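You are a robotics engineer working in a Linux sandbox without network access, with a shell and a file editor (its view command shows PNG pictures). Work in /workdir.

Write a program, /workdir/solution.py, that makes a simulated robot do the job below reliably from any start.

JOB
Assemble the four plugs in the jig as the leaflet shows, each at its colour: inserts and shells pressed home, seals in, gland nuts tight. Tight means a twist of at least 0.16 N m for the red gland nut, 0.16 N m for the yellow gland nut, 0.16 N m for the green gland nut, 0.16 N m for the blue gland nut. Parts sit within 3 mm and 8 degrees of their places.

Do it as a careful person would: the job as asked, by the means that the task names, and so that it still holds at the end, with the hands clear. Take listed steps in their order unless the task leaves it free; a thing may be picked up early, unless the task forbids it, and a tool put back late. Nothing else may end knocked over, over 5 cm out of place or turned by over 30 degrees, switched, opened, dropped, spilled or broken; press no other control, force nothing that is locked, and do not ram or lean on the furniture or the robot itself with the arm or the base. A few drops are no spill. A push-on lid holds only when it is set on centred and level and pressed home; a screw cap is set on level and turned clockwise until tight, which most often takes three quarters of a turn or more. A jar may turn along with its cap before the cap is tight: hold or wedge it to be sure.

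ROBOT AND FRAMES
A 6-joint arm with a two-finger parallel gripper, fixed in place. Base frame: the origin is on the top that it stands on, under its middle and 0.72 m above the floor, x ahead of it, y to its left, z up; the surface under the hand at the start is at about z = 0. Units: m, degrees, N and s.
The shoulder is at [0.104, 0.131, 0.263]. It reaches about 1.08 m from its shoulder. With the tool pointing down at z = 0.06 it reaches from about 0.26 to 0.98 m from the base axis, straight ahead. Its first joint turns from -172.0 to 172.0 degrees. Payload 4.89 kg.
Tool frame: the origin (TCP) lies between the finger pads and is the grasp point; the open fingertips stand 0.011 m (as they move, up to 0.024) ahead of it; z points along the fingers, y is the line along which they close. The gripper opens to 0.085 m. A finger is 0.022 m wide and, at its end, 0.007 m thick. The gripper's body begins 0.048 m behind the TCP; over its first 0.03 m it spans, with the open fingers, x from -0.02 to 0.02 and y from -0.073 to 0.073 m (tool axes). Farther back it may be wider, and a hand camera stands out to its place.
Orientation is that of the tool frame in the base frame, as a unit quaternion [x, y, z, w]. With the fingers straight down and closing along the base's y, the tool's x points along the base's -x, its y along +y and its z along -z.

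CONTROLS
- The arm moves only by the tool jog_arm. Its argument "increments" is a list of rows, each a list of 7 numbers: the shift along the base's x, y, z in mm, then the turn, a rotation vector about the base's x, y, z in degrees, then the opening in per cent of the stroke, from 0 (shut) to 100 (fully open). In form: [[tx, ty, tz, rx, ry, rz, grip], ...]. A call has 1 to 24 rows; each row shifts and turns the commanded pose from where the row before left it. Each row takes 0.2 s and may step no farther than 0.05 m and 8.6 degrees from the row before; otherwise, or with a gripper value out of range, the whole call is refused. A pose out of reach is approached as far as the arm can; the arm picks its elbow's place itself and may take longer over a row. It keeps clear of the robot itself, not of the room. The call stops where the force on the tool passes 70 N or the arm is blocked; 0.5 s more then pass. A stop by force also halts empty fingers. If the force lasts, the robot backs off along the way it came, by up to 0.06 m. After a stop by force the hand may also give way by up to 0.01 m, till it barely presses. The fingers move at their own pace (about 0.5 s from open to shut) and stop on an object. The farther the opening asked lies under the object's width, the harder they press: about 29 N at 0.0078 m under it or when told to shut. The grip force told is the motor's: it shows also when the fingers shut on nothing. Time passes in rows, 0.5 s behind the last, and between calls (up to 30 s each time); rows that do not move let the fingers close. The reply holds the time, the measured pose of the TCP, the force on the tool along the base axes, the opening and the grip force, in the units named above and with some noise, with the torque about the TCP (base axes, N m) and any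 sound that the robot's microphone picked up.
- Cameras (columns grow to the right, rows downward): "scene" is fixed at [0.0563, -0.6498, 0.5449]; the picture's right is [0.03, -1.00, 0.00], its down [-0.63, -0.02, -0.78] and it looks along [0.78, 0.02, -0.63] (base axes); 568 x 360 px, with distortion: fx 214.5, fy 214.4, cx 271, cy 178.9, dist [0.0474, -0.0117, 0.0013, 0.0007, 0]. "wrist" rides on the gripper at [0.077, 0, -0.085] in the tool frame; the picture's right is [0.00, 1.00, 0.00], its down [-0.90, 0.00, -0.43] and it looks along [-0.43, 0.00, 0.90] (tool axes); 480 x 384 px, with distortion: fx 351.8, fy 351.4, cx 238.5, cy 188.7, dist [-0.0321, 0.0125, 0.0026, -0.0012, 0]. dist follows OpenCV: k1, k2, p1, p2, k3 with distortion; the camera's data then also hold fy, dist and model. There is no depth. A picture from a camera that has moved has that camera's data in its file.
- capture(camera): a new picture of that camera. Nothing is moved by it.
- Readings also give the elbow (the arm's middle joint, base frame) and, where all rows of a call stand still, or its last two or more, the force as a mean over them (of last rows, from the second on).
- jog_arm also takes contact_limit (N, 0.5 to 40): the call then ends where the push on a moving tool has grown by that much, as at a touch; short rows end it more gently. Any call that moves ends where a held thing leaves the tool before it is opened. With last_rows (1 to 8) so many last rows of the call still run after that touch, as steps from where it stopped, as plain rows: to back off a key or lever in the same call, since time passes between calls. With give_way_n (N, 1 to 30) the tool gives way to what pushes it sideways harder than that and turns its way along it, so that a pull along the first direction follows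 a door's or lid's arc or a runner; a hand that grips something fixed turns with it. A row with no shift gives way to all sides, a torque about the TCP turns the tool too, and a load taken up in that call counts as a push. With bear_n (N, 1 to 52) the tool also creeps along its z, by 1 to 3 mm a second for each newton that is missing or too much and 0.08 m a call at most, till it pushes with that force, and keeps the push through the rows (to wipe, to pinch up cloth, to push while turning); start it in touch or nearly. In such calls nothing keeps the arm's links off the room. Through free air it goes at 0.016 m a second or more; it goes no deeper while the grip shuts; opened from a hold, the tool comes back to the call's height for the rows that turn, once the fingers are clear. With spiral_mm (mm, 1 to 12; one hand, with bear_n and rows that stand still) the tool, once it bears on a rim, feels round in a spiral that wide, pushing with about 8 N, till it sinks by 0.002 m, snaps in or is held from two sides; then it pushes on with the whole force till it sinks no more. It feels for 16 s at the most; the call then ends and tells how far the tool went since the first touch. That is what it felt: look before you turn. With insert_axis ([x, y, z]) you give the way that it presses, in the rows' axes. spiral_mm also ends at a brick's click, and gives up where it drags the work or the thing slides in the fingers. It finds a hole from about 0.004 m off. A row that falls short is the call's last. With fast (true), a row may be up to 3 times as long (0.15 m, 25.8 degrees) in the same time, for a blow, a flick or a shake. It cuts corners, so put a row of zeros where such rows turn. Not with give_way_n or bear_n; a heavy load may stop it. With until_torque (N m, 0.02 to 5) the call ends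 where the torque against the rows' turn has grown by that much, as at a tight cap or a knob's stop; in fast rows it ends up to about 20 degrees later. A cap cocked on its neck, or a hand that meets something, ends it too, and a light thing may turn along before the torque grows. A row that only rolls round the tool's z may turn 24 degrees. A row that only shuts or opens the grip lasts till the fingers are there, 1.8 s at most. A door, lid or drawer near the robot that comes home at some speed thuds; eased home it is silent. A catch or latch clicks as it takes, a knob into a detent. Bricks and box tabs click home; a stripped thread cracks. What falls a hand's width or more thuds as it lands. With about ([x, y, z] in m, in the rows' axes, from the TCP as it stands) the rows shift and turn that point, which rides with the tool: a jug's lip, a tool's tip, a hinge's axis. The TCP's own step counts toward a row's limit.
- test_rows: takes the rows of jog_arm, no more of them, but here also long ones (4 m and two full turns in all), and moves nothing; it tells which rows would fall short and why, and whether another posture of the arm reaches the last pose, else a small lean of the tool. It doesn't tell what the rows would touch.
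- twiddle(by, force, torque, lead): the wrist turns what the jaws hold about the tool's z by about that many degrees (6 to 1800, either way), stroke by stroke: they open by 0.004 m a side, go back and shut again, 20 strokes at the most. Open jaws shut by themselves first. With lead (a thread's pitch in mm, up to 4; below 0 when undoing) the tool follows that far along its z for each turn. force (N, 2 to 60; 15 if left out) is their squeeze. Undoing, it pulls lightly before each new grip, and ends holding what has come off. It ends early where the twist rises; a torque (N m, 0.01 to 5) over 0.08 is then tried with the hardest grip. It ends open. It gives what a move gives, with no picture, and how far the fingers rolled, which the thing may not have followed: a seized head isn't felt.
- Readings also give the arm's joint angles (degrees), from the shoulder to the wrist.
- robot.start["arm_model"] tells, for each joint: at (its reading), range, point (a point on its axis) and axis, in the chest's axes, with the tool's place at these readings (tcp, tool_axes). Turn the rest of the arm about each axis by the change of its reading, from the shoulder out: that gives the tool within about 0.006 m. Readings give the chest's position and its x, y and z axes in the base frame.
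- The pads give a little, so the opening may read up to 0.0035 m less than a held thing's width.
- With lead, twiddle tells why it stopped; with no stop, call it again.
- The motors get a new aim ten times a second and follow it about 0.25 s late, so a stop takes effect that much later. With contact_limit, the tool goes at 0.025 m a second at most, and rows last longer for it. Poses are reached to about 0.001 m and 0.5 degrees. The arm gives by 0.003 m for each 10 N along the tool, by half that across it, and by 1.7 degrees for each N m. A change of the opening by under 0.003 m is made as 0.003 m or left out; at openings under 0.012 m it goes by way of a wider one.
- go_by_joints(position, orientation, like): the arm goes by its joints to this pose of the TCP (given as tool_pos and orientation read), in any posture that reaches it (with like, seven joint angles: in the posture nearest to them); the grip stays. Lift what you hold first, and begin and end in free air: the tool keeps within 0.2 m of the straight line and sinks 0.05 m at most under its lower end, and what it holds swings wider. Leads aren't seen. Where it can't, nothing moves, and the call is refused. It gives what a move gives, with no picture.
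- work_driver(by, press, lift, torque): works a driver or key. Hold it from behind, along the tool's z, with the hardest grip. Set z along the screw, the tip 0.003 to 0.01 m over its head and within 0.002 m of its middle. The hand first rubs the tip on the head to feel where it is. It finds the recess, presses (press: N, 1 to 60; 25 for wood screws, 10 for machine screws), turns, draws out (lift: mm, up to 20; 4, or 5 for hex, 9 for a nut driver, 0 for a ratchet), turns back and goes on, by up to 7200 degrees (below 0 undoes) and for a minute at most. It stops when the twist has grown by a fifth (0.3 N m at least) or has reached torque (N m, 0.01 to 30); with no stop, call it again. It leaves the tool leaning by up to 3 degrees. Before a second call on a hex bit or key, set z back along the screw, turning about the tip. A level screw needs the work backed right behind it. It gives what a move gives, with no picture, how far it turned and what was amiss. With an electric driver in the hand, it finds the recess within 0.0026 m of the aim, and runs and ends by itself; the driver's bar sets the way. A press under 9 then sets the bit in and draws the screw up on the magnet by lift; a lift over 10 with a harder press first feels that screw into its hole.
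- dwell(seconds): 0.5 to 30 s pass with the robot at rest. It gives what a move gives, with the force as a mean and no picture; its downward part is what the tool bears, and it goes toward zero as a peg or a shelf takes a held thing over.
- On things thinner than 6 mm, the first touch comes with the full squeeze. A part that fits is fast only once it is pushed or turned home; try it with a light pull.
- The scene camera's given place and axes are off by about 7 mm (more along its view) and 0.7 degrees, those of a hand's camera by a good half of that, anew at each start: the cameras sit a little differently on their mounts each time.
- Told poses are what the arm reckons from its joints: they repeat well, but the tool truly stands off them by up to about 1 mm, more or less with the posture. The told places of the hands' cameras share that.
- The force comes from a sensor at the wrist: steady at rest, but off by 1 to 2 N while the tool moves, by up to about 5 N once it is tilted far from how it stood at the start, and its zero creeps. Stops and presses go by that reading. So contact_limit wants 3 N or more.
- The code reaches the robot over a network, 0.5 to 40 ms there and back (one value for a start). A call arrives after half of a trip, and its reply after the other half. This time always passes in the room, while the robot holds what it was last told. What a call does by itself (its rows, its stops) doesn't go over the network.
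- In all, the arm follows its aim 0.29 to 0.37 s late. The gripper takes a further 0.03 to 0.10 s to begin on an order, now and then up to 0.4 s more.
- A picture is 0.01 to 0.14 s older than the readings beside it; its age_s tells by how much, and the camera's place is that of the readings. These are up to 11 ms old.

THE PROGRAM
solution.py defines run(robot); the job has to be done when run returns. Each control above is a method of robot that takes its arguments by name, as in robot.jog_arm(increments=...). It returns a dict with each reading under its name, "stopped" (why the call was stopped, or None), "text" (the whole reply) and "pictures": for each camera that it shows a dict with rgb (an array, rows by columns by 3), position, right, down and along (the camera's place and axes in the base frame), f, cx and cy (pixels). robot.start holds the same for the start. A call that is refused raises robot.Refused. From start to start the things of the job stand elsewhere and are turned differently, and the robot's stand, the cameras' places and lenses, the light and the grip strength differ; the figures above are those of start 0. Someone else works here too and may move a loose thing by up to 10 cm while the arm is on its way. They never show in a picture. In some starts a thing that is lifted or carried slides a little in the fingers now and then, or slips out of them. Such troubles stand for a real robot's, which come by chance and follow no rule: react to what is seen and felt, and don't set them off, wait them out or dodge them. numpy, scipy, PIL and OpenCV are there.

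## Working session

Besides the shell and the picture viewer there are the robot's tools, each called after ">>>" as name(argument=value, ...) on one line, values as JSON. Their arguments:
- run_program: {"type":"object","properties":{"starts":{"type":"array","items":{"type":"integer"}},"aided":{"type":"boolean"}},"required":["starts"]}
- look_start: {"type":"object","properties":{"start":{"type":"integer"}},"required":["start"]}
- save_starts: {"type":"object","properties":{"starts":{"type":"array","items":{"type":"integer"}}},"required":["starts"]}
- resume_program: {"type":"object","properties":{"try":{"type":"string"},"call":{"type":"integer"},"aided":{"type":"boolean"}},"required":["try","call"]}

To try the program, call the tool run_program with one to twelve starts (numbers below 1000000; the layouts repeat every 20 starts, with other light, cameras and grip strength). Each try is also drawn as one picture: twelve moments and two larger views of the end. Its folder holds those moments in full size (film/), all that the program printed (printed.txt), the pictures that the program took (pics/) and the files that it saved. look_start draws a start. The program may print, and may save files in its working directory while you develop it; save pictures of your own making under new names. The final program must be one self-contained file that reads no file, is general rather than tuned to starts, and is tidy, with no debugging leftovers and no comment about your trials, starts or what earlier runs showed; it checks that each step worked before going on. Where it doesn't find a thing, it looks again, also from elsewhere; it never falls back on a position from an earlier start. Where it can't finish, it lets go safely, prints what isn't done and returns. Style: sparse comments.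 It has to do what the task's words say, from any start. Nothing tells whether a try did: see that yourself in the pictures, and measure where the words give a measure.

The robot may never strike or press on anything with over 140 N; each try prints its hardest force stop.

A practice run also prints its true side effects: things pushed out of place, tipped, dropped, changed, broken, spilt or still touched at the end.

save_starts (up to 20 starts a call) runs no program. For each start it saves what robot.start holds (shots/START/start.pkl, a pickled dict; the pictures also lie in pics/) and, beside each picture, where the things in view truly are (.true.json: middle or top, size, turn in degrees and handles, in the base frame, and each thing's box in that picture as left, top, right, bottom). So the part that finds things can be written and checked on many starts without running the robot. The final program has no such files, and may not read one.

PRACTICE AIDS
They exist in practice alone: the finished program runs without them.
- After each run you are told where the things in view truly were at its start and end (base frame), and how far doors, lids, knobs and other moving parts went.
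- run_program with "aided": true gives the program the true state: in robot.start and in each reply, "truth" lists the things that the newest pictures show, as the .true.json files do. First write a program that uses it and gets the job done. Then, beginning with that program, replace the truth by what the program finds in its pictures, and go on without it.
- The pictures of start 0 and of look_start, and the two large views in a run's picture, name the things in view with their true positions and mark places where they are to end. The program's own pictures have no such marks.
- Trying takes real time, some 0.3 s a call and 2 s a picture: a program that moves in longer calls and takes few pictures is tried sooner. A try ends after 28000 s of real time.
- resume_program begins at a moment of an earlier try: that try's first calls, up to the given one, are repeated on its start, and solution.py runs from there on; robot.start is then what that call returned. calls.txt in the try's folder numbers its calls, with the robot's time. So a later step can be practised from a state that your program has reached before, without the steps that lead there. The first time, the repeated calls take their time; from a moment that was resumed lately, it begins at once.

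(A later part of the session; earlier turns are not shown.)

```bash
cd /workdir; cat src/80_handling.py
```

```text
# ---------------------------------------------------------------- handling one part

STIFFNESS = 2.7
SAFE_HEIGHT = 55.0
FULL_SQUEEZE = 9.0
# Above its place on the plug: where a part begins to enter, and how far short of it it may stop.
ENTRY = {INSERT: 19.0, SHELL: 22.0, SEAL: 7.5, NUT: 18.3}
SLACK = {INSERT: 4.0, SHELL: 4.0, SEAL: 2.5, NUT: 3.0}
SEARCH = np.r_[[np.zeros(3)], 1.5 * RADIALS[::6], 2.5 * RADIALS[3::6]]


class Handler:
    """Picks a part up, carries it, and sets it down or fits it."""

    def __init__(self, stock):
        self.stock, self.pilot = stock, stock.pilot
        self.arm, self.bench = stock.pilot.arm, stock.bench
        self.width, self.contact = 0.0, np.zeros(3)
        self.full_grip = 30.0

    def way_out(self, tool, part, gap, height):
        """The pose above a grasp from which the hand comes in and to which it takes the part; None if there is no room."""
        lowest = tool.to_world(hand_points(gap))[:, 2].min()
        points = np.r_[hand_points(gap), tool.to_local(part.hull()[::4] + 3 * UP)]
        upward = unit(UP - tool.R[:, 1] * tool.R[2, 1])
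        for way in (upward, unit(upward - tool.axis), -tool.axis):
            above = tool.shifted(way * max(height - lowest, 25) / way[2])
            R, p = stack(straight(tool, above, 6))
            if self.bench.room(R, p, hand_points(gap), part).min() > 1 and from_plate(points @ tool.R.T + p[:, None]).min() > 2:
                return above
        return None

    def opening_for(self, tool, part, width):
        room = self.bench.room(tool.R, tool.p, hand_points(width + FINGER_PLAY), part)
        return width + FINGER_PLAY + 2 * np.clip(room - 3, 0, 3)

    def reach(self, part, planner):
        """Brings the open hand over a part; returns the grasp, or None if there is no room for one."""
        arm, pilot = self.arm, self.pilot
        for tool, self.width, self.contact in planner.picks(arm.aim):
            gap = self.opening_for(tool, part, self.width)
            above = self.way_out(tool, part, gap, max(SAFE_HEIGHT, part.hull()[:, 2].max() + 10))
            if above and pilot.go(above, gap) and arm.can_follow(straight(above, tool, 10)):
                return tool
        return None

    def nudge(self, part):
        """Pushes or rolls a part that cannot be gripped towards free room."""
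        arm, hull, options = self.arm, part.hull(), []
        middle, low = part.pose.to_world(part.shape.middle) * [1, 1, 0], hull[:, 2].min()
        body = np.c_[hull[::3, :2], np.maximum(hull[::3, 2], low + 5)]
        for way, spin, rolling in itertools.product(RADIALS, (0, 90, 180, 270), (False, True)):
            if rolling and (abs(way @ part.pose.axis) > 0.4 or abs(part.pose.axis[2]) > 0.5):
                continue
            behind = ((middle - hull) @ way).max() + 14
            tip = middle + hull[:, 2].max() * UP if rolling else middle - behind * way + (low + 5) * UP
            start = Pose(rot_z(bearing(way) + spin) @ TOOL_DOWN, tip + fingertip(0) * UP)
            room = self.bench.room(*stack([start.shifted(way * t) for t in (0, 15, 30, 45)]), hand_points(0), part).min()
            ahead = self.bench.clearance(body + way * np.array([8, 20, 35])[:, None, None], part).min()
            gain = self.bench.clearance(middle + way * (20 if rolling else 35) + np.outer([low + 5, 45, 80], UP), part).clip(0, 60).mean()
            if room > 1 and ahead > -0.7:
                options.append((gain + min(room, 6) - effort(arm.aim, start.R, start.p), start, way, rolling))
        for _, start, way, rolling in sorted(options, key=first, reverse=True)[:8]:
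            above = start.shifted(max(115 - start.p[2], 25) * UP)
            if self.pilot.go(above, 0.0) and arm.can_follow([start, start.shifted(45 * way)]):
                arm.line(start.shifted(-3 * rolling * UP), 10, contact_limit=4)
                arm.line(arm.aim.shifted((26 if rolling else 42) * way - 0.5 * rolling * UP), 5, contact_limit=10)
                arm.lift(above.p[2] - arm.aim.p[2], 15)
                self.stock.put(part, part.pose.shifted((15 if rolling else 36) * way))
                return

    def pick(self, part, tool):
        arm, pilot = self.arm, self.pilot
        above, gap = arm.aim, arm.asked_gap
        arrived = arm.line(tool, 10, contact_limit=6) or np.linalg.norm(arm.pose.p - tool.p) < 2
        if arrived:
            arm.set_gap(self.width - FULL_SQUEEZE)
        if not (arrived and self.is_holding()):
            part.failed_grasps.append(tool)
            arm.set_gap(gap)
            arm.line(above, 15)
            raise Trouble(f"the fingers did not close on the {part}" if arrived else f"the fingers met something on the way to the {part}")
        if part.shape is not SEAL:
            self.full_grip = arm.reply["grasp_force"]
        in_hand = arm.pose.inverse() @ part.pose
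        square = from_rotvec(np.degrees(np.cross(in_hand.axis, unit(in_hand.axis * [1, 0, 1]))))
        pilot.held, pilot.in_hand = part, Pose(square @ in_hand.R, (self.contact + square @ (in_hand.p - self.contact)) * [1, 0, 1])
        self.bench.carved[self.bench.round_about(part)] = 0
        self.stock.put(part, None)
        if not arm.line(above, 12):
            raise Trouble(f"could not lift the {part}")

    def is_holding(self):
        return self.width - 3 < self.arm.gap < self.width + 2 and self.arm.reply["grasp_force"] > 8

    def check_hold(self):
        """Looks at the part in the fingers; tells how far it has slid."""
        part, before = self.pilot.held, self.pilot.in_hand
        if not self.is_holding():
            raise Trouble(f"the {part} slipped out")
        view = self.arm.picture(mask_fingers=False)
        tool, shape = view.tool, part.shape

        def fitted(pose, freedom):
            pose = fit_edges(shape, pose, [view], freedom, tool.R, 1.0)
            if shape is INSERT:
                pose = fit_edges(shape, pose, [view], [0, 0, 0, 0, 0, 4], pose.R, 1.0, shape.solids[1:])
            return likeness(shape, part.colour, pose, [view]), pose

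        results = [fitted(tool @ before, [0.3, 0.15, 0.5, 0, 0.5, 0])]
        if results[0][0] < SURE or np.linalg.norm(tool.to_local(results[0][1].p) - before.p) > 0.8:
            # One picture cannot tell the depth of so small a thing as the seal, so that is only followed along the fingers.
            play = float(shape is not SEAL)
            shifts = grid(np.arange(-6, 7) * play, [0], np.arange(-8, 11)) @ tool.R.T
            for swing_by in np.unique(np.array([0, -8, 8, -16, 16, -26, 26]) * play):
                R = rot_y(swing_by)
                pose = tool @ Pose(R @ before.R, self.contact + R @ (before.p - self.contact))
                quality, pose = fitted(slide(shape, part.colour, pose, [view], shifts), [2 * play, 0.15, 3, 0, 5 * play, 0])
                results.append((quality - 0.03, pose))
        quality, pose = max(results, key=first)
        if quality < (0.3 if shape is SEAL else 0.45):
            raise Trouble(f"cannot tell how the {part} sits in the fingers")
        self.pilot.in_hand = tool.inverse() @ pose
        return np.abs(self.pilot.in_hand.to_world(shape.hull) - before.to_world(shape.hull)).max()

    def carry(self, planner):
        """Brings the part over its next place; returns that place and whether it is the station."""
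        arm, pilot, part = self.arm, self.pilot, self.pilot.held
        self.check_hold()
        for _ in range(4):
            for place, is_home in planner.puts(arm.aim, pilot.in_hand, self.width):
                tool = self.tool_for(place)
                drop = place.to_world(part.shape.hull)[:, 2].min()
                above = tool.shifted((ENTRY[part.shape] + 12 if is_home else SAFE_HEIGHT - drop) * UP)
                if pilot.go(above) and arm.can_follow(straight(above, tool, 10)):
                    break
            else:
                raise Trouble(f"found no place for the {part}")
            if self.check_hold() < 2:
                return place, is_home
        raise Trouble(f"the {part} keeps sliding in the fingers")

    def tool_for(self, place):
        """The tool's pose that puts the held part there; nearly upright counts as upright."""
        tool = place @ self.pilot.in_hand.inverse()
        if slant(-tool.axis) < 1.5:
            R = rot_z(bearing(tool.R[:, 1]) - 90) @ TOOL_DOWN
            tool = Pose(R, place.p - R @ self.pilot.in_hand.p)
        return tool

    def let_go(self, lift):
        arm, pilot, part = self.arm, self.pilot, self.pilot.held
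        pose = arm.pose @ pilot.in_hand
        arm.set_gap(self.opening_for(arm.aim, part, self.width))
        pilot.held = None
        self.stock.put(part, pose)
        arm.line(arm.aim.shifted(lift * unit(UP - arm.aim.R[:, 1] * arm.aim.R[2, 1])), 15)

    def set_down(self, place):
        arm = self.arm
        tool = self.tool_for(place)
        if arm.line(tool.shifted(12 * UP), 10, contact_limit=6):
            arm.line(tool.shifted(-3 * UP), 2, contact_limit=3)
        self.let_go(SAFE_HEIGHT)

    def put_away(self):
        """Sets the held part down on a free spot, however it sits in the fingers."""
        arm, pilot = self.arm, self.pilot
        spot, points = self.bench.work_spot(pilot.held), pilot.outline(arm.gap)
        for R in [arm.aim.R, *(rot_z(np.arange(0, 360, 90)) @ TOOL_DOWN)]:
            lowest = (points @ R.T)[:, 2].min()
            if pilot.go(Pose(R, spot - R @ pilot.in_hand.p * [1, 1, 0] + (30 - lowest) * UP)):
                break
        arm.lift(-5 - arm.aim.to_world(points)[:, 2].min(), 10, contact_limit=4)
        self.let_go(SAFE_HEIGHT)

    def give_way(self, rest, push, pivot=None):
        """One step towards bearing down with this force and none sideways; with a pivot, none about that either."""
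        arm = self.arm
        aim, load = arm.aim, arm.load - rest
        side = np.linalg.norm(load[:2])
        down = np.clip((push - load[2]) / STIFFNESS, -2, 2.2 * ramp(side - 0.3 * load[2], 5, 1.5))
        aim = aim.shifted(np.r_[unit(load[:2]) * min(side / 4, 0.6) * ramp(side, 0.5, 1), -down])
        if pivot is not None:
            twist = load[3] - np.cross(pivot - aim.p, load[:3])[2] / 1000
            R = rot_z(0.6 * np.sign(twist) * ramp(abs(twist), 0.025, 0.08))
            aim = Pose(R @ aim.R, pivot + R @ (aim.p - pivot))
        return arm.follow([aim])

    def push(self, rest, force, on_slope=False):
        """Presses straight down till a snap is heard, the force is reached or the fingers slide; then eases off."""
        arm = self.arm
        start, height, snaps = arm.aim, arm.pose.p[2], arm.snaps
        for _ in range(14):
            if on_slope:
                # Asking for a little less than the slope has wedged the fingers to would make them open and shut again.
                arm.asked_gap = arm.gap
            if (arm.snaps > snaps and not arm.popped) or (arm.load - rest)[2] > force or arm.pose.p[2] < height - 4:
                break
            self.give_way(rest, force + 2)
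        arm.follow([Pose(start.R, np.r_[start.p[:2], arm.aim.p[2] + max((arm.load - rest)[2] - 1, 0) / STIFFNESS])] * 2)

    def feed(self, rest, floor):
        """Works the held part down till it stalls; tells whether that is at this height of the tool."""
        arm, shape = self.arm, self.pilot.held.shape
        lowest, stalled = arm.pose.p[2], 0
        while self.is_holding() and lowest > floor - 1.5 and stalled < (2 if lowest < floor + SLACK[shape] else 8):
            self.give_way(rest, 4 if shape is NUT else 7, (arm.aim @ self.pilot.in_hand).p if shape is INSERT else None)
            lowest, stalled = (arm.pose.p[2], 0) if arm.pose.p[2] < lowest - 0.3 else (lowest, stalled + 1)
        return lowest < floor + SLACK[shape]

    def fit(self, place):
        """Lowers the held part onto its plug, and pushes it home where the grasp allows."""
        arm, part = self.arm, self.pilot.held
        shape, tool = part.shape, self.tool_for(place)
        foot = self.pilot.in_hand.to_world(-shape.half_height * UP)
        entry = ENTRY[shape] - (place.p[2] - self.bench.jig.p[2] - HOME_HEIGHT[shape])
        for offset in SEARCH:
            arm.line(tool.shifted(offset + (entry + 9) * UP), 10)
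            for height in (6.5, 4.5, 3):
                arm.steer(foot, tool.to_world(foot) + offset + (entry + height) * UP)
            rest = arm.load
            arm.lift(-entry - 3, 3, contact_limit=4)
            if self.feed(rest, tool.p[2]) or not self.is_holding():
                break
            arm.lift(tool.p[2] + entry + 3 - arm.pose.p[2], 4)
        else:
            arm.lift(10)
            raise Trouble(f"the {part} does not go in")
        if self.is_holding():
            firm = shape is SHELL or (shape is INSERT and slant(-tool.axis) < 25 and self.width < INSERT.width - 2)
            self.push(rest, 26 if firm else 0)

    def press(self, part, force):
        """Presses on a part with the shut fingertips; tells how far its top then stands above its place."""
        arm = self.arm
        spins = bearing(self.bench.jig.R[:, 0]) + np.arange(0, 360, 180 if part.shape is INSERT else 30)
        R = rot_z(spins) @ TOOL_DOWN
        touch = part.centre + (part.shape.half_height + fingertip(0)) * UP
        if not any(self.pilot.go(Pose(R[i], touch + 25 * UP), 0.0) for i in np.argsort(effort(arm.aim, R, touch))):
            raise Trouble(f"found no way to press the {part}")
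        arm.set_gap(0.0)
        rest, above = arm.load, arm.aim
        if not arm.lift(-30, 3, contact_limit=4):
            self.push(rest, force if arm.pose.p[2] < touch[2] + 10 else 8)
        height = arm.pose.p[2] - touch[2]
        arm.line(above, 15)
        return height


# ---------------------------------------------------------------- screwing a nut on

PITCH, STROKE = 2.0, 165.0
NUT_GAP, SHOULDER_GAP, RUNNING_GRIP = 38.0, 30.0, 19.0
SEATED, TIGHT, WANTED_TWIST = 0.1, 0.19, 0.28


class Wrench:
    """Turns a nut that sits on its plug, in strokes of the last joint."""

    def __init__(self, handler, nut):
        self.handler, self.arm, self.nut = handler, handler.arm, nut
        self.rest = self.arm.load
        self.axis = nut.centre[:2]

    def come_in(self):
        arm = self.arm
        p = self.nut.centre + (fingertip(NUT.width) - 5) * UP
        if not self.handler.pilot.go(Pose(rolled(-UP, p, -STROKE), p + 28 * UP), NUT_GAP):
            raise Trouble(f"found no way to the {self.nut}")
        if not arm.lift(-28, 10, contact_limit=5):
            raise Trouble(f"the fingers met something on the way to the {self.nut}")

    def grip(self, force):
        self.arm.set_gap(NUT.width - 7.8 * min(force / self.handler.full_grip, 1.1))
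        if abs(self.arm.gap - NUT.width) > 2.5:
            raise Trouble(f"the fingers did not close on the {self.nut}")

    def take_hold(self):
        arm = self.arm
        for _ in range(2):
            arm.steer(np.zeros(3), np.r_[self.axis, arm.pose.p[2]])
        self.rest = arm.load
        self.grip(RUNNING_GRIP)

    def roll(self, degrees, pitch, **options):
        start = self.arm.aim
        angles = np.linspace(0, degrees, int(np.ceil(abs(degrees) / 20)) + 1)[1:]
        return self.arm.follow([Pose(start.R @ rot_z(angle), start.p - pitch * angle / 360 * UP) for angle in angles], **options)

    def swing_back(self, to):
        self.arm.set_gap(NUT_GAP)
        self.roll(to - self.arm.roll, 0)
        self.take_hold()

    def reseat(self):
        """Pushes the plug back home by its shell's shoulder, with a fingertip on each side of the nut."""
        arm, back = self.arm, self.arm.aim
        arm.set_gap(NUT_GAP)
        arm.steer(np.zeros(3), np.r_[self.axis, arm.pose.p[2]])
        arm.set_gap(SHOULDER_GAP)
        rest, level = arm.load, self.handler.bench.jig.p[2] + HOME_HEIGHT[SHELL] + 4 + fingertip(SHOULDER_GAP)
        arm.lift(level - arm.aim.p[2], 4, contact_limit=4)
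        self.handler.push(rest, 26, on_slope=True)
        arm.popped = 0
        arm.set_gap(NUT_GAP + 4)
        arm.line(back, 10)

    def relax(self):
        """Eases the load on the plug, and sees to it if it has popped."""
        if self.arm.popped:
            self.reseat()
            self.take_hold()
        for _ in range(3):
            load = self.arm.load - self.rest
            if np.linalg.norm(load[:2]) > 2 or not -1 < load[2] < 4:
                self.handler.give_way(self.rest, 1)

    @property
    def twist(self):
        return (self.arm.load - self.rest)[3]

    def run_down(self):
        """Turns till the twist rises; tells whether it did."""
        arm = self.arm
        self.take_hold()
        for _ in range(6):
            places = []
            for _ in range(3):
                self.relax()
                places.append(arm.pose.p[:2])
                if not self.roll(2 * STROKE / 3, PITCH, until_torque=SEATED) or self.twist > SEATED:
                    return True
            self.axis = np.mean(places, 0)
            self.swing_back(-STROKE)
        return False

    def wring(self):
        """Twists the seated nut with a firm grip; returns the twist reached."""
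        if self.arm.roll > STROKE - 80:
            self.swing_back(0)
        self.relax()
        self.grip(34)
        twists = [0.0]
        while max(twists) < WANTED_TWIST and self.arm.roll < STROKE and len(twists) < 40 and sum(twist > TIGHT for twist in twists) < 8:
            self.roll(4 if max(twists) < 0.12 else 2, PITCH)
            twists.append(self.twist)
        return max(twists)

    def tighten(self, in_doubt):
        """Returns the twist reached. Where it is in doubt that the shell is home, that is seen to first."""
        self.come_in()
        if in_doubt or self.arm.popped:
            self.reseat()
        twist = self.wring() if self.run_down() else 0.0
        self.arm.set_gap(NUT_GAP)
        self.arm.lift(28, 10)
        return twist
```

```bash
cd /workdir; cat > tmp/unused.py <<'E'
import ast,re,collections
s=open('solution.py').read()
t=ast.parse(s)
names=set()
for n in ast.walk(t):
    if isinstance(n,(ast.FunctionDef,ast.ClassDef)): names.add(n.name)
    if isinstance(n,ast.Name) and isinstance(n.ctx,ast.Store): names.add(n.id)
    if isinstance(n,ast.Attribute) and isinstance(n.ctx,ast.Store): names.add(n.attr)
    if isinstance(n,ast.arg): names.add(n.arg)
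    if isinstance(n,ast.alias): names.add(n.asname or n.name)
c=collections.Counter(re.findall(r'\w+',s))
print([n for n in sorted(names) if c[n]<2])
print(max(len(l) for l in s.splitlines()))
E
python tmp/unused.py; grep -n "open(\|pickle\|truth" solution.py; cp solution.py tmp/final_v2.py
```

```text
['__matmul__', '__str__', 'on_level', 'run']
152
840:    def in_the_open(self, points):
1187:            spots += [(colour, point) for point in points[self.bench.in_the_open(points)][:30]]
```

>>> run_program(starts=[200,201,202,203,204,205,206,207,208,209])

```text
start 200: the program ran to its end; ended at 1103 s after 913 calls; force stops 0; side effects: none; picture: runs/044_start200/film.png
truly, at the start (base frame, m): cord seal middle [0.838, -0.253, 0.009], turned -131.0 degrees; cord seal middle [0.917, -0.316, 0.009], turned 80.0 degrees; cord seal middle [0.83, -0.384, 0.009], turned 130.0 degrees; cord seal middle [0.869, -0.375, 0.009], turned -60.0 degrees; red pin insert middle [0.418, -0.058, 0.022], turned -82.0 degrees; red plug shell middle [0.803, -0.563, 0.022], turned 108.0 degrees; red gland nut middle [0.494, 0.03, 0.011], turned 43.0 degrees; yellow pin insert middle [0.409, -0.248, 0.027], turned -7.0 degrees; yellow plug shell middle [0.975, -0.437, 0.022], turned -49.0 degrees; yellow gland nut middle [0.637, -0.04, 0.011], turned -178.0 degrees; green pin insert middle [0.483, -0.19, 0.027], turned -7.0 degrees; green plug shell middle [0.695, -0.454, 0.022], turned 45.0 degrees; green gland nut middle [0.539, -0.106, 0.011], turned 154.0 degrees; blue pin insert middle [0.475, -0.256, 0.027], turned -7.0 degrees; blue plug shell middle [0.826, -0.306, 0.022], turned -145.0 degrees; blue gland nut middle [0.6, 0.09, 0.011],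 turned -105.0 degrees
truly, at the end (base frame, m): cord seal middle [0.736, -0.369, 0.075], turned 94.0 degrees; cord seal middle [0.684, -0.316, 0.075], turned -91.0 degrees; red plug shell middle [0.579, -0.211, 0.052], turned -76.0 degrees; red gland nut middle [0.579, -0.211, 0.077], turned -81.0 degrees; yellow pin insert middle [0.631, -0.264, 0.029], turned -45.0 degrees; yellow plug shell middle [0.631, -0.264, 0.053], turned -170.0 degrees; yellow gland nut middle [0.631, -0.264, 0.077], turned 167.0 degrees; green plug shell middle [0.684, -0.316, 0.052], turned 15.0 degrees; green gland nut middle [0.684, -0.316, 0.077], turned 157.0 degrees; blue plug shell middle [0.736, -0.369, 0.052], turned -151.0 degrees; blue gland nut middle [0.736, -0.369, 0.077], turned -113.0 degrees; plug leaflet middle [0.872, -0.077, 0.133], turned -44.0 degrees; slotted block middle [0.446, -0.219, 0.012], turned -7.0 degrees
red plug: assembled
yellow plug: assembled
green plug: assembled
blue plug: assembled

start 201: the program ran to its end; ended at 1601 s after 1184 calls; force stops 0; side effects: none; picture: runs/044_start201/film.png
truly, at the start (base frame, m): cord seal middle [0.505, -0.36, 0.009], turned -173.0 degrees; cord seal middle [0.258, -0.25, 0.009], turned 133.0 degrees; cord seal middle [0.282, -0.571, 0.009], turned -64.0 degrees; red pin insert middle [0.867, -0.281, 0.019], turned -94.0 degrees; red plug shell middle [0.272, -0.111, 0.022], turned -31.0 degrees; red gland nut middle [0.807, -0.452, 0.011], turned 77.0 degrees; yellow pin insert middle [0.855, -0.131, 0.022], turned -135.0 degrees; yellow gland nut middle [0.649, -0.307, 0.011], turned 153.0 degrees; green pin insert middle [0.708, -0.302, 0.026], turned -175.0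 degrees; green plug shell middle [0.213, -0.196, 0.022], turned -165.0 degrees; green gland nut middle [0.772, -0.355, 0.011], turned -82.0 degrees; blue pin insert middle [0.656, -0.17, 0.022], turned -14.0 degrees; blue plug shell middle [0.264, -0.394, 0.022], turned -177.0 degrees; blue gland nut middle [0.836, -0.351, 0.011], turned 107.0 degrees; plug leaflet middle [0.542, -0.499, 0.133], turned -180.0 degrees
truly, at the end (base frame, m): cord seal middle [0.369, -0.21, 0.075], turned -96.0 degrees; cord seal middle [0.443, -0.21, 0.075], turned 159.0 degrees; red plug shell middle [0.591, -0.21, 0.052], turned -76.0 degrees; red gland nut middle [0.591, -0.21, 0.077], turned -13.0 degrees; yellow pin insert middle [0.517, -0.21, 0.029], turned 180.0 degrees; yellow plug shell middle [0.517, -0.21, 0.052], turned 26.0 degrees; yellow gland nut middle [0.517, -0.21, 0.077], turned 107.0 degrees; green pin insert middle [0.443, -0.21, 0.029], turned -180.0 degrees; green plug shell middle [0.443, -0.21, 0.052], turned -30.0 degrees; green gland nut middle [0.443, -0.21, 0.077], turned -160.0 degrees; blue pin insert middle [0.369, -0.21, 0.029], turned 0.0 degrees; blue plug shell middle [0.369, -0.21, 0.052], turned 157.0 degrees; blue gland nut middle [0.369, -0.21, 0.077], turned -91.0 degrees; plug leaflet middle [0.542, -0.499, 0.133], turned -180.0 degrees; slotted block middle [0.745, -0.235, 0.012], turned 180.0 degrees
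truly, parts that move: brown mailer left lid wing turns from 90 (shut) to 0 (open) degrees: 0 at the start, 0 to 0 on the way, 0 at the end
Trouble: the red insert is not where it was.
Trouble: there was no room to take the seal.
red plug: assembled
yellow plug: assembled
green plug: assembled
blue plug: assembled

start 202: the program ran to its end; ended at 1196 s after 951 calls; force stops 0; side effects: none; picture: runs/044_start202/film.png
truly, at the start (base frame, m): cord seal middle [0.372, -0.556, 0.009], turned 122.0 degrees; cord seal middle [0.325, -0.6, 0.009], turned 11.0 degrees; cord seal middle [0.271, -0.775, 0.009], turned 21.0 degrees; cord seal middle [0.458, -0.844, 0.009], turned -110.0 degrees; red pin insert middle [0.281, -0.192, 0.027], turned -94.0 degrees; red plug shell middle [0.1, -0.726, 0.022], turned 53.0 degrees; red gland nut middle [0.384, -0.236, 0.011], turned -99.0 degrees; yellow pin insert middle [0.215, -0.187, 0.027], turned -94.0 degrees; yellow plug shell middle [0.281, -0.895, 0.022], turned -96.0 degrees; yellow gland nut middle [0.349, -0.352, 0.011], turned 37.0 degrees; green pin insert middle [0.276, -0.257, 0.027], turned -94.0 degrees; green plug shell middle [0.106, -0.653, 0.022], turned 88.0 degrees; green gland nut middle [0.46, -0.296, 0.011], turned -179.0 degrees; blue pin insert middle [0.243, -0.334, 0.018], turned 175.0 degrees; blue plug shell middle [0.274, -0.718, 0.022], turned -50.0 degrees; blue gland nut middle [0.435, -0.208, 0.011], turned -174.0 degrees
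truly, at the end (base frame, m): cord seal middle [0.211, -0.557, 0.076], turned -13.0 degrees; cord seal middle [0.211, -0.631, 0.076], turned 171.0 degrees; red plug shell middle [0.21, -0.409, 0.052], turned 49.0 degrees; red gland nut middle [0.21, -0.409, 0.076], turned 158.0 degrees; green pin insert middle [0.21, -0.557, 0.029], turned -90.0 degrees; green plug shell middle [0.21, -0.557, 0.053], turned 118.0 degrees; green gland nut middle [0.21, -0.557, 0.077], turned -177.0 degrees; blue plug shell middle [0.21, -0.631, 0.053], turned -67.0 degrees; blue gland nut middle [0.21, -0.631, 0.077], turned 111.0 degrees; plug leaflet middle [0.511, -0.55, 0.133], turned -87.0 degrees
red plug: assembled
yellow plug: assembled
green plug: assembled
blue plug: assembled

start 203: the program ran to its end; ended at 1032 s after 880 calls; force stops 0; side effects: none; picture: runs/044_start203/film.png
truly, at the start (base frame, m): cord seal middle [0.325, -0.77, 0.009], turned -156.0 degrees; cord seal middle [0.373, -0.79, 0.009], turned 169.0 degrees; cord seal middle [0.366, -0.828, 0.009], turned 92.0 degrees; cord seal middle [0.322, -0.943, 0.009], turned -98.0 degrees; red pin insert middle [0.293, -0.263, 0.027], turned -91.0 degrees; red plug shell middle [0.269, -0.775, 0.022], turned -168.0 degrees; red gland nut middle [0.415, -0.3, 0.011], turned 146.0 degrees; yellow pin insert middle [0.265, -0.179, 0.022], turned -106.0 degrees; yellow plug shell middle [0.249, -0.861, 0.022], turned 142.0 degrees; yellow gland nut middle [0.363, -0.416, 0.011], turned -117.0 degrees; green pin insert middle [0.282, -0.362, 0.026], turned -179.0 degrees; green plug shell middle [0.139, -0.754, 0.022], turned 42.0 degrees; green gland nut middle [0.352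, -0.294, 0.011], turned -2.0 degrees; blue pin insert middle [0.225, -0.328, 0.027], turned -91.0 degrees; blue plug shell middle [0.351, -0.671, 0.022], turned 22.0 degrees; blue gland nut middle [0.464, -0.232, 0.011], turned 116.0 degrees
truly, at the end (base frame, m): cord seal middle [0.26, -0.681, 0.075], turned -47.0 degrees; cord seal middle [0.26, -0.607, 0.076], turned -143.0 degrees; red plug shell middle [0.26, -0.459, 0.052], turned 147.0 degrees; red gland nut middle [0.26, -0.459, 0.077], turned 50.0 degrees; yellow plug shell middle [0.26, -0.533, 0.053], turned 111.0 degrees; yellow gland nut middle [0.26, -0.533, 0.077], turned -177.0 degrees; green pin insert middle [0.26, -0.607, 0.029], turned 90.0 degrees; green plug shell middle [0.26, -0.607, 0.053], turned -3.0 degrees; green gland nut middle [0.26, -0.607, 0.077], turned -2.0 degrees; blue plug shell middle [0.26, -0.681, 0.052], turned 21.0 degrees; blue gland nut middle [0.26, -0.681, 0.077], turned -37.0 degrees; plug leaflet middle [0.554, -0.537, 0.133], turned -91.0 degrees; slotted block middle [0.259, -0.295, 0.012], turned -91.0 degrees
Trouble: the seal has moved.
red plug: assembled
yellow plug: assembled
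green plug: assembled
blue plug: assembled

start 204: the program ran to its end; ended at 1049 s after 924 calls; force stops 0; side effects: none; picture: runs/044_start204/film.png
truly, at the start (base frame, m): cord seal middle [0.41, -0.36, 0.009], turned -46.0 degrees; cord seal middle [0.153, -0.275, 0.009], turned 39.0 degrees; cord seal middle [0.28, -0.351, 0.009], turned -109.0 degrees; cord seal middle [0.177, -0.402, 0.009], turned -94.0 degrees; red pin insert middle [0.694, -0.296, 0.027], turned 160.0 degrees; red plug shell middle [0.222, -0.063, 0.022], turned -178.0 degrees; red gland nut middle [0.639, -0.395, 0.011], turned 170.0 degrees; yellow pin insert middle [0.787, -0.301, 0.022], turned -85.0 degrees; yellow plug shell middle [0.101, -0.292, 0.022], turned 170.0 degrees; yellow gland nut middle [0.585, -0.372, 0.011], turned -65.0 degrees; green pin insert middle [0.632, -0.273, 0.027], turned 160.0 degrees; green plug shell middle [0.339, -0.186, 0.022], turned 117.0 degrees; green gland nut middle [0.735, -0.425, 0.011], turned -53.0 degrees; blue pin insert middle [0.655, -0.211, 0.027], turned 160.0 degrees; blue plug shell middle [0.227, -0.343, 0.022], turned 16.0 degrees; blue gland nut middle [0.803, -0.41, 0.011], turned -55.0 degrees
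truly, at the end (base frame, m): cord seal middle [0.394, -0.26, 0.075], turned 30.0 degrees; cord seal middle [0.467, -0.26, 0.076], turned -52.0 degrees; cord seal middle [0.32, -0.259, 0.075], turned -55.0 degrees; red pin insert middle [0.541, -0.26, 0.029], turned 180.0 degrees; red plug shell middle [0.541, -0.26, 0.053], turned -103.0 degrees; red gland nut middle [0.541, -0.26, 0.077], turned 125.0 degrees; yellow pin insert middle [0.467, -0.26, 0.029], turned 0.0 degrees; yellow plug shell middle [0.467, -0.26, 0.053], turned -55.0 degrees; yellow gland nut middle [0.467, -0.26, 0.077], turned -85.0 degrees; green pin insert middle [0.393, -0.26, 0.029], turned -180.0 degrees; green plug shell middle [0.393, -0.26, 0.052], turned 146.0 degrees; green gland nut middle [0.393, -0.26, 0.076], turned -166.0 degrees; blue plug shell middle [0.319, -0.26, 0.052], turned 28.0 degrees; blue gland nut middle [0.319, -0.26, 0.076], turned -66.0 degrees; plug leaflet middle [0.389, -0.56, 0.133], turned -176.0 degrees; slotted block middle [0.674, -0.253, 0.012], turned 160.0 degrees
red plug: assembled
yellow plug: assembled
green plug: assembled
blue plug: assembled

start 205: the program ran to its end; ended at 1133 s after 949 calls; force stops 0; side effects: none; picture: runs/044_start205/film.png
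truly, at the start (base frame, m): cord seal middle [0.849, -0.36, 0.009], turned 6.0 degrees; cord seal middle [0.835, -0.294, 0.009], turned 147.0 degrees; cord seal middle [0.943, -0.376, 0.009], turned 177.0 degrees; cord seal middle [1.047, -0.331, 0.009], turned 118.0 degrees; red pin insert middle [0.42, 0.019, 0.022], turned 74.0 degrees; red plug shell middle [0.766, -0.576, 0.022], turned 38.0 degrees; red gland nut middle [0.538, -0.009, 0.011], turned -52.0 degrees; yellow pin insert middle [0.286, -0.116, 0.022], turned 140.0 degrees; yellow plug shell middle [0.829, -0.52, 0.022], turned 133.0 degrees; yellow gland nut middle [0.583, -0.113, 0.011], turned -20.0 degrees; green pin insert middle [0.498, -0.153, 0.027], turned -24.0 degrees; green plug shell middle [0.774, -0.451, 0.022], turned -46.0 degrees; green gland nut middle [0.533, -0.088, 0.011], turned -35.0 degrees; blue pin insert middle [0.487, -0.25, 0.027], turned -125.0 degrees; blue plug shell middle [0.884, -0.421, 0.022], turned 165.0 degrees; blue gland nut middle [0.532, 0.081, 0.011], turned 116.0 degrees
truly, at the end (base frame, m): cord seal middle [0.736, -0.368, 0.076], turned -165.0 degrees; cord seal middle [0.684, -0.316, 0.076], turned 176.0 degrees; red plug shell middle [0.579, -0.211, 0.052], turned 68.0 degrees; red gland nut middle [0.579, -0.211, 0.077], turned -126.0 degrees; yellow pin insert middle [0.631, -0.264, 0.029], turned -45.0 degrees; yellow plug shell middle [0.631, -0.264, 0.052], turned 74.0 degrees; yellow gland nut middle [0.631, -0.264, 0.077], turned -76.0 degrees; green pin insert middle [0.684, -0.316, 0.029], turned -45.0 degrees; green plug shell middle [0.684, -0.316, 0.053], turned -60.0 degrees; green gland nut middle [0.684, -0.316, 0.077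], turned -107.0 degrees; blue pin insert middle [0.736, -0.368, 0.029], turned -45.0 degrees; blue plug shell middle [0.736, -0.368, 0.053], turned 90.0 degrees; blue gland nut middle [0.736, -0.368, 0.077], turned 137.0 degrees; plug leaflet middle [0.832, -0.08, 0.133], turned -45.0 degrees; slotted block middle [0.454, -0.169, 0.012], turned -24.0 degrees
Trouble: the seal has moved.
red plug: assembled
yellow plug: assembled
green plug: assembled
blue plug: assembled

start 206: the program ran to its end; ended at 1238 s after 1020 calls; force stops 0; side effects: none; picture: runs/044_start206/film.png
truly, at the start (base frame, m): red pin insert middle [0.25, -0.278, 0.027], turned -95.0 degrees; red plug shell middle [0.221, -0.89, 0.022], turned 126.0 degrees; red gland nut middle [0.491, -0.401, 0.011], turned -100.0 degrees; yellow pin insert middle [0.373, -0.222, 0.022], turned -142.0 degrees; yellow plug shell middle [0.374, -0.943, 0.022], turned 87.0 degrees; yellow gland nut middle [0.32, -0.367, 0.011], turned -29.0 degrees; green pin insert middle [0.263, -0.377, 0.026], turned -172.0 degrees; green plug shell middle [0.117, -0.658, 0.022], turned 149.0 degrees; green gland nut middle [0.42, -0.372, 0.011], turned -101.0 degrees; blue pin insert middle [0.179, -0.338, 0.027], turned -95.0 degrees; blue plug shell middle [0.306, -0.763, 0.022], turned 145.0 degrees; blue gland nut middle [0.599, -0.241, 0.011], turned -128.0 degrees; grey lead middle [0.425, -0.074, 0.003]; grey lead connector middle [0.451, 0.033, 0.007], turned 0.0 degrees; grey lead plug middle [0.399, 0.035, 0.008], turned 0.0 degrees; black lead middle [0.329, -0.074, 0.003]
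truly, at the end (base frame, m): cord seal middle [0.26, -0.681, 0.076], turned 69.0 degrees; cord seal middle [0.26, -0.607, 0.076], turned -166.0 degrees; green pin insert middle [0.26, -0.607, 0.029], turned -90.0 degrees; green plug shell middle [0.26, -0.607, 0.053], turned 149.0 degrees; green gland nut middle [0.26, -0.607, 0.077], turned 171.0 degrees; blue plug shell middle [0.26, -0.681, 0.053], turned 129.0 degrees; blue gland nut middle [0.26, -0.681, 0.077], turned 116.0 degrees; plug leaflet middle [0.565, -0.675, 0.133], turned -85.0 degrees
truly, parts that move: brown mailer left inner wall turns from 90 (shut) to 0 (open) degrees: 0 at the start, 0 to 0 on the way, 0 at the end; brown mailer left lid wing turns from 90 (shut) to 0 (open) degrees: 0 at the start, 0 to 0 on the way, 0 at the end
Trouble: the green shell does not sit on its plug.
red plug: assembled
yellow plug: assembled
green plug: assembled
blue plug: assembled

start 207: the program ran to its end; ended at 1106 s after 882 calls; force stops 0; side effects: none; picture: runs/044_start207/film.png
truly, at the start (base frame, m): cord seal middle [0.802, -0.313, 0.009], turned -160.0 degrees; cord seal middle [0.826, -0.455, 0.009], turned 132.0 degrees; cord seal middle [0.92, -0.389, 0.009], turned 108.0 degrees; cord seal middle [0.958, -0.509, 0.009], turned 50.0 degrees; red pin insert middle [0.455, 0.008, 0.022], turned -86.0 degrees; red plug shell middle [0.63, -0.562, 0.022], turned -12.0 degrees; red gland nut middle [0.542, 0.034, 0.011], turned 109.0 degrees; yellow pin insert middle [0.306, -0.111, 0.022], turned -47.0 degrees; yellow plug shell middle [0.889, -0.515, 0.022], turned -101.0 degrees; yellow gland nut middle [0.58, -0.064, 0.011], turned -176.0 degrees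; green pin insert middle [0.495, -0.154, 0.027], turned -45.0 degrees; green plug shell middle [0.749, -0.543, 0.022], turned 22.0 degrees; green gland nut middle [0.586, 0.087, 0.011], turned -41.0 degrees; blue pin insert middle [0.448, -0.201, 0.027], turned -45.0 degrees; blue plug shell middle [0.859, -0.395, 0.022], turned -30.0 degrees; blue gland nut middle [0.641, 0.073, 0.011], turned 121.0 degrees
truly, at the end (base frame, m): cord seal middle [0.684, -0.316, 0.076], turned 94.0 degrees; cord seal middle [0.736, -0.369, 0.075], turned -102.0 degrees; red plug shell middle [0.579, -0.211, 0.052], turned -43.0 degrees; red gland nut middle [0.579, -0.211, 0.077], turned 16.0 degrees; yellow plug shell middle [0.631, -0.264, 0.053], turned -71.0 degrees; yellow gland nut middle [0.631, -0.264, 0.077], turned 110.0 degrees; green pin insert middle [0.684, -0.316, 0.029], turned -45.0 degrees; green plug shell middle [0.684, -0.316, 0.053], turned 53.0 degrees; green gland nut middle [0.684, -0.316, 0.077], turned -37.0 degrees; blue plug shell middle [0.736, -0.368, 0.052], turned -60.0 degrees; blue gland nut middle [0.736, -0.368, 0.077], turned 52.0 degrees; plug leaflet middle [0.855, -0.095, 0.133], turned -45.0 degrees; slotted block middle [0.448, -0.154, 0.012], turned -45.0 degrees
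red plug: assembled
yellow plug: assembled
green plug: assembled
blue plug: assembled

start 208: the program ran to its end; ended at 1195 s after 980 calls; force stops 0; side effects: none; picture: runs/044_start208/film.png
truly, at the start (base frame, m): cord seal middle [0.416, -0.618, 0.009], turned 123.0 degrees; cord seal middle [0.332, -0.773, 0.009], turned -38.0 degrees; cord seal middle [0.485, -0.828, 0.009], turned -137.0 degrees; cord seal middle [0.48, -0.886, 0.009], turned -145.0 degrees; red pin insert middle [0.141, -0.248, 0.019], turned 41.0 degrees; red plug shell middle [0.103, -0.712, 0.022], turned -140.0 degrees; red gland nut middle [0.441, -0.274, 0.011], turned -86.0 degrees; yellow pin insert middle [0.133, -0.353, 0.027], turned -59.0 degrees; yellow plug shell middle [0.322, -0.845, 0.022], turned -95.0 degrees; yellow gland nut middle [0.411, -0.401, 0.011], turned -82.0 degrees; green pin insert middle [0.343, -0.381, 0.022], turned 36.0 degrees; green plug shell middle [0.227, -0.8, 0.022], turned -28.0 degrees; green gland nut middle [0.407, -0.339, 0.011], turned -110.0 degrees; blue pin insert middle [0.167, -0.41, 0.027], turned -59.0 degrees; blue plug shell middle [0.378, -0.684, 0.022], turned -11.0 degrees; blue gland nut middle [0.447, -0.178, 0.011], turned 154.0 degrees
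truly, at the end (base frame, m): cord seal middle [0.26, -0.607, 0.075], turned -167.0 degrees; cord seal middle [0.26, -0.682, 0.075], turned -171.0 degrees; yellow pin insert middle [0.26, -0.533, 0.029], turned -89.0 degrees; yellow plug shell middle [0.26, -0.533, 0.053], turned -50.0 degrees; yellow gland nut middle [0.26, -0.533, 0.077], turned -156.0 degrees; green pin insert middle [0.26, -0.607, 0.029], turned 90.0 degrees; green plug shell middle [0.26, -0.607, 0.052], turned -44.0 degrees; green gland nut middle [0.26, -0.607, 0.077], turned 150.0 degrees; blue plug shell middle [0.26, -0.681, 0.052], turned -12.0 degrees; blue gland nut middle [0.26, -0.681, 0.077], turned 67.0 degrees; plug leaflet middle [0.559, -0.562, 0.133], turned -90.0 degrees; slotted block middle [0.179, -0.364, 0.012], turned -59.0 degrees
Trouble: the arm was stopped on its way: stopped in row 12: the held thing left the tool; the commanded pose is now the measured one.
red plug: assembled
yellow plug: assembled
green plug: assembled
blue plug: assembled

start 209: the program ran to its end; ended at 1180 s after 949 calls; force stops 0; side effects: none; picture: runs/044_start209/film.png
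truly, at the start (base frame, m): red pin insert middle [0.256, -0.254, 0.027], turned -82.0 degrees; red plug shell middle [0.154, -0.899, 0.022], turned -63.0 degrees; red gland nut middle [0.368, -0.237, 0.011], turned -4.0 degrees; yellow pin insert middle [0.191, -0.263, 0.027], turned -82.0 degrees; yellow plug shell middle [0.256, -0.772, 0.022], turned -122.0 degrees; yellow gland nut middle [0.326, -0.411, 0.011], turned -79.0 degrees; green pin insert middle [0.354, -0.31, 0.019], turned -37.0 degrees; green plug shell middle [0.289, -0.879, 0.022], turned 105.0 degrees; green gland nut middle [0.356, -0.348, 0.011], turned -99.0 degrees; blue pin insert middle [0.249, -0.4, 0.019], turned 171.0 degrees; blue plug shell middle [0.351, -0.78, 0.022], turned 131.0 degrees; blue gland nut middle [0.429, -0.234, 0.011], turned -9.0 degrees; plug leaflet middle [0.539, -0.55, 0.133], turned -91.0 degrees; grey lead middle [0.425, -0.074, 0.003]; slotted block middle [0.228, -0.292, 0.012], turned -82.0 degrees; black lead middle [0.329, -0.074, 0.003]
truly, at the end (base frame, m): cord seal middle [0.26, -0.607, 0.075], turned -23.0 degrees; cord seal middle [0.26, -0.681, 0.076], turned 141.0 degrees; green pin insert middle [0.26, -0.607, 0.029], turned -90.0 degrees; green plug shell middle [0.26, -0.607, 0.052], turned 120.0 degrees; green gland nut middle [0.26, -0.607, 0.077], turned 175.0 degrees; blue plug shell middle [0.26, -0.681, 0.053], turned 116.0 degrees; blue gland nut middle [0.26, -0.681, 0.077], turned 26.0 degrees; plug leaflet middle [0.539, -0.55, 0.133], turned -91.0 degrees; slotted block middle [0.228, -0.292, 0.012], turned -82.0 degrees
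truly, parts that move: brown mailer left inner wall turns from 90 (shut) to 0 (open) degrees: 0 at the start, 0 to 0 on the way, 0 at the end; brown mailer left wall top turns from 90 (shut) to 0 (open) degrees: 0 at the start, 0 to 0 on the way, 0 at the end; brown mailer left back ear turns from 90 (shut) to 0 (open) degrees: 0 at the start, 0 to 0 on the way, 0 at the end
red plug: assembled
yellow plug: assembled
green plug: assembled
blue plug: assembled
```

```bash
cd /workdir; ls runs/044_start202 runs/044_start202/film; tail -3 runs/044_start202/calls.txt | cut -c1-400; cat tmp/moved.py; cat tmp/drops.py
```

```text
runs/044_start202:
calls.txt
film
film.png
pics
printed.txt
solution.py

runs/044_start202/film:
00_0s.png
01_34s.png
02_100s.png
03_142s.png
04_205s.png
05_287s.png
06_398s.png
07_548s.png
08_754s.png
09_884s.png
10_1037s.png
11_1196s.png
949 1191.5 s jog_arm
950 1192.6 s jog_arm
951 1195.7 s jog_arm
import sys,glob; sys.path.insert(0,'/workdir')
from off import shots
import numpy as np
# things other than the parts that moved during a try
for d in sorted(sum((glob.glob(f'/workdir/runs/{r}_*') for r in sys.argv[1:]),[])):
    seen={}
    for s in shots(d):
        for t in s['truth'] or []:
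            if not any(k in t['name'] for k in('seal','insert','shell','nut')):
                c=np.array(t['centre'])*1000; L=seen.setdefault(t['name'],[])
                if not L or np.linalg.norm(L[-1][1]-c)>2.5: L.append((s['n'],c))
    for k,L in seen.items():
        if len(L)>1: print(d[14:],k,[(n,c.round().tolist()) for n,c in L][:4])
import re,glob,sys,pickle,numpy as np
for f in sorted(sum((glob.glob(f'/workdir/runs/{r}_*/log.txt') for r in sys.argv[1:]),[])):
    L=open(f).read().split('\n'); pick=None
    for i,l in enumerate(L):
        m=re.match(r'(\d+) t=(\d+) \w+ (\d+).*?\[ *([-\d.]+) +([-\d.]+) +([-\d.]+) *\] F',l)
        if m: t=int(m[2]); p=np.array([float(m[k]) for k in(4,5,6)])
        if l.startswith('>> pick'): pick=(l[8:24],t,p)
        if l.startswith('>>'): ph=l.split()[1]
        if 'left the tool' in l and m or ('slipped out' in l and l.startswith('!! check')):
            print(f.split('/')[-2],pick[0],ph,'dt',t-pick[1],'moved',np.round(p-pick[2]),l[l.find('stopped in'):][:18], 'rows',m and m[3])
```

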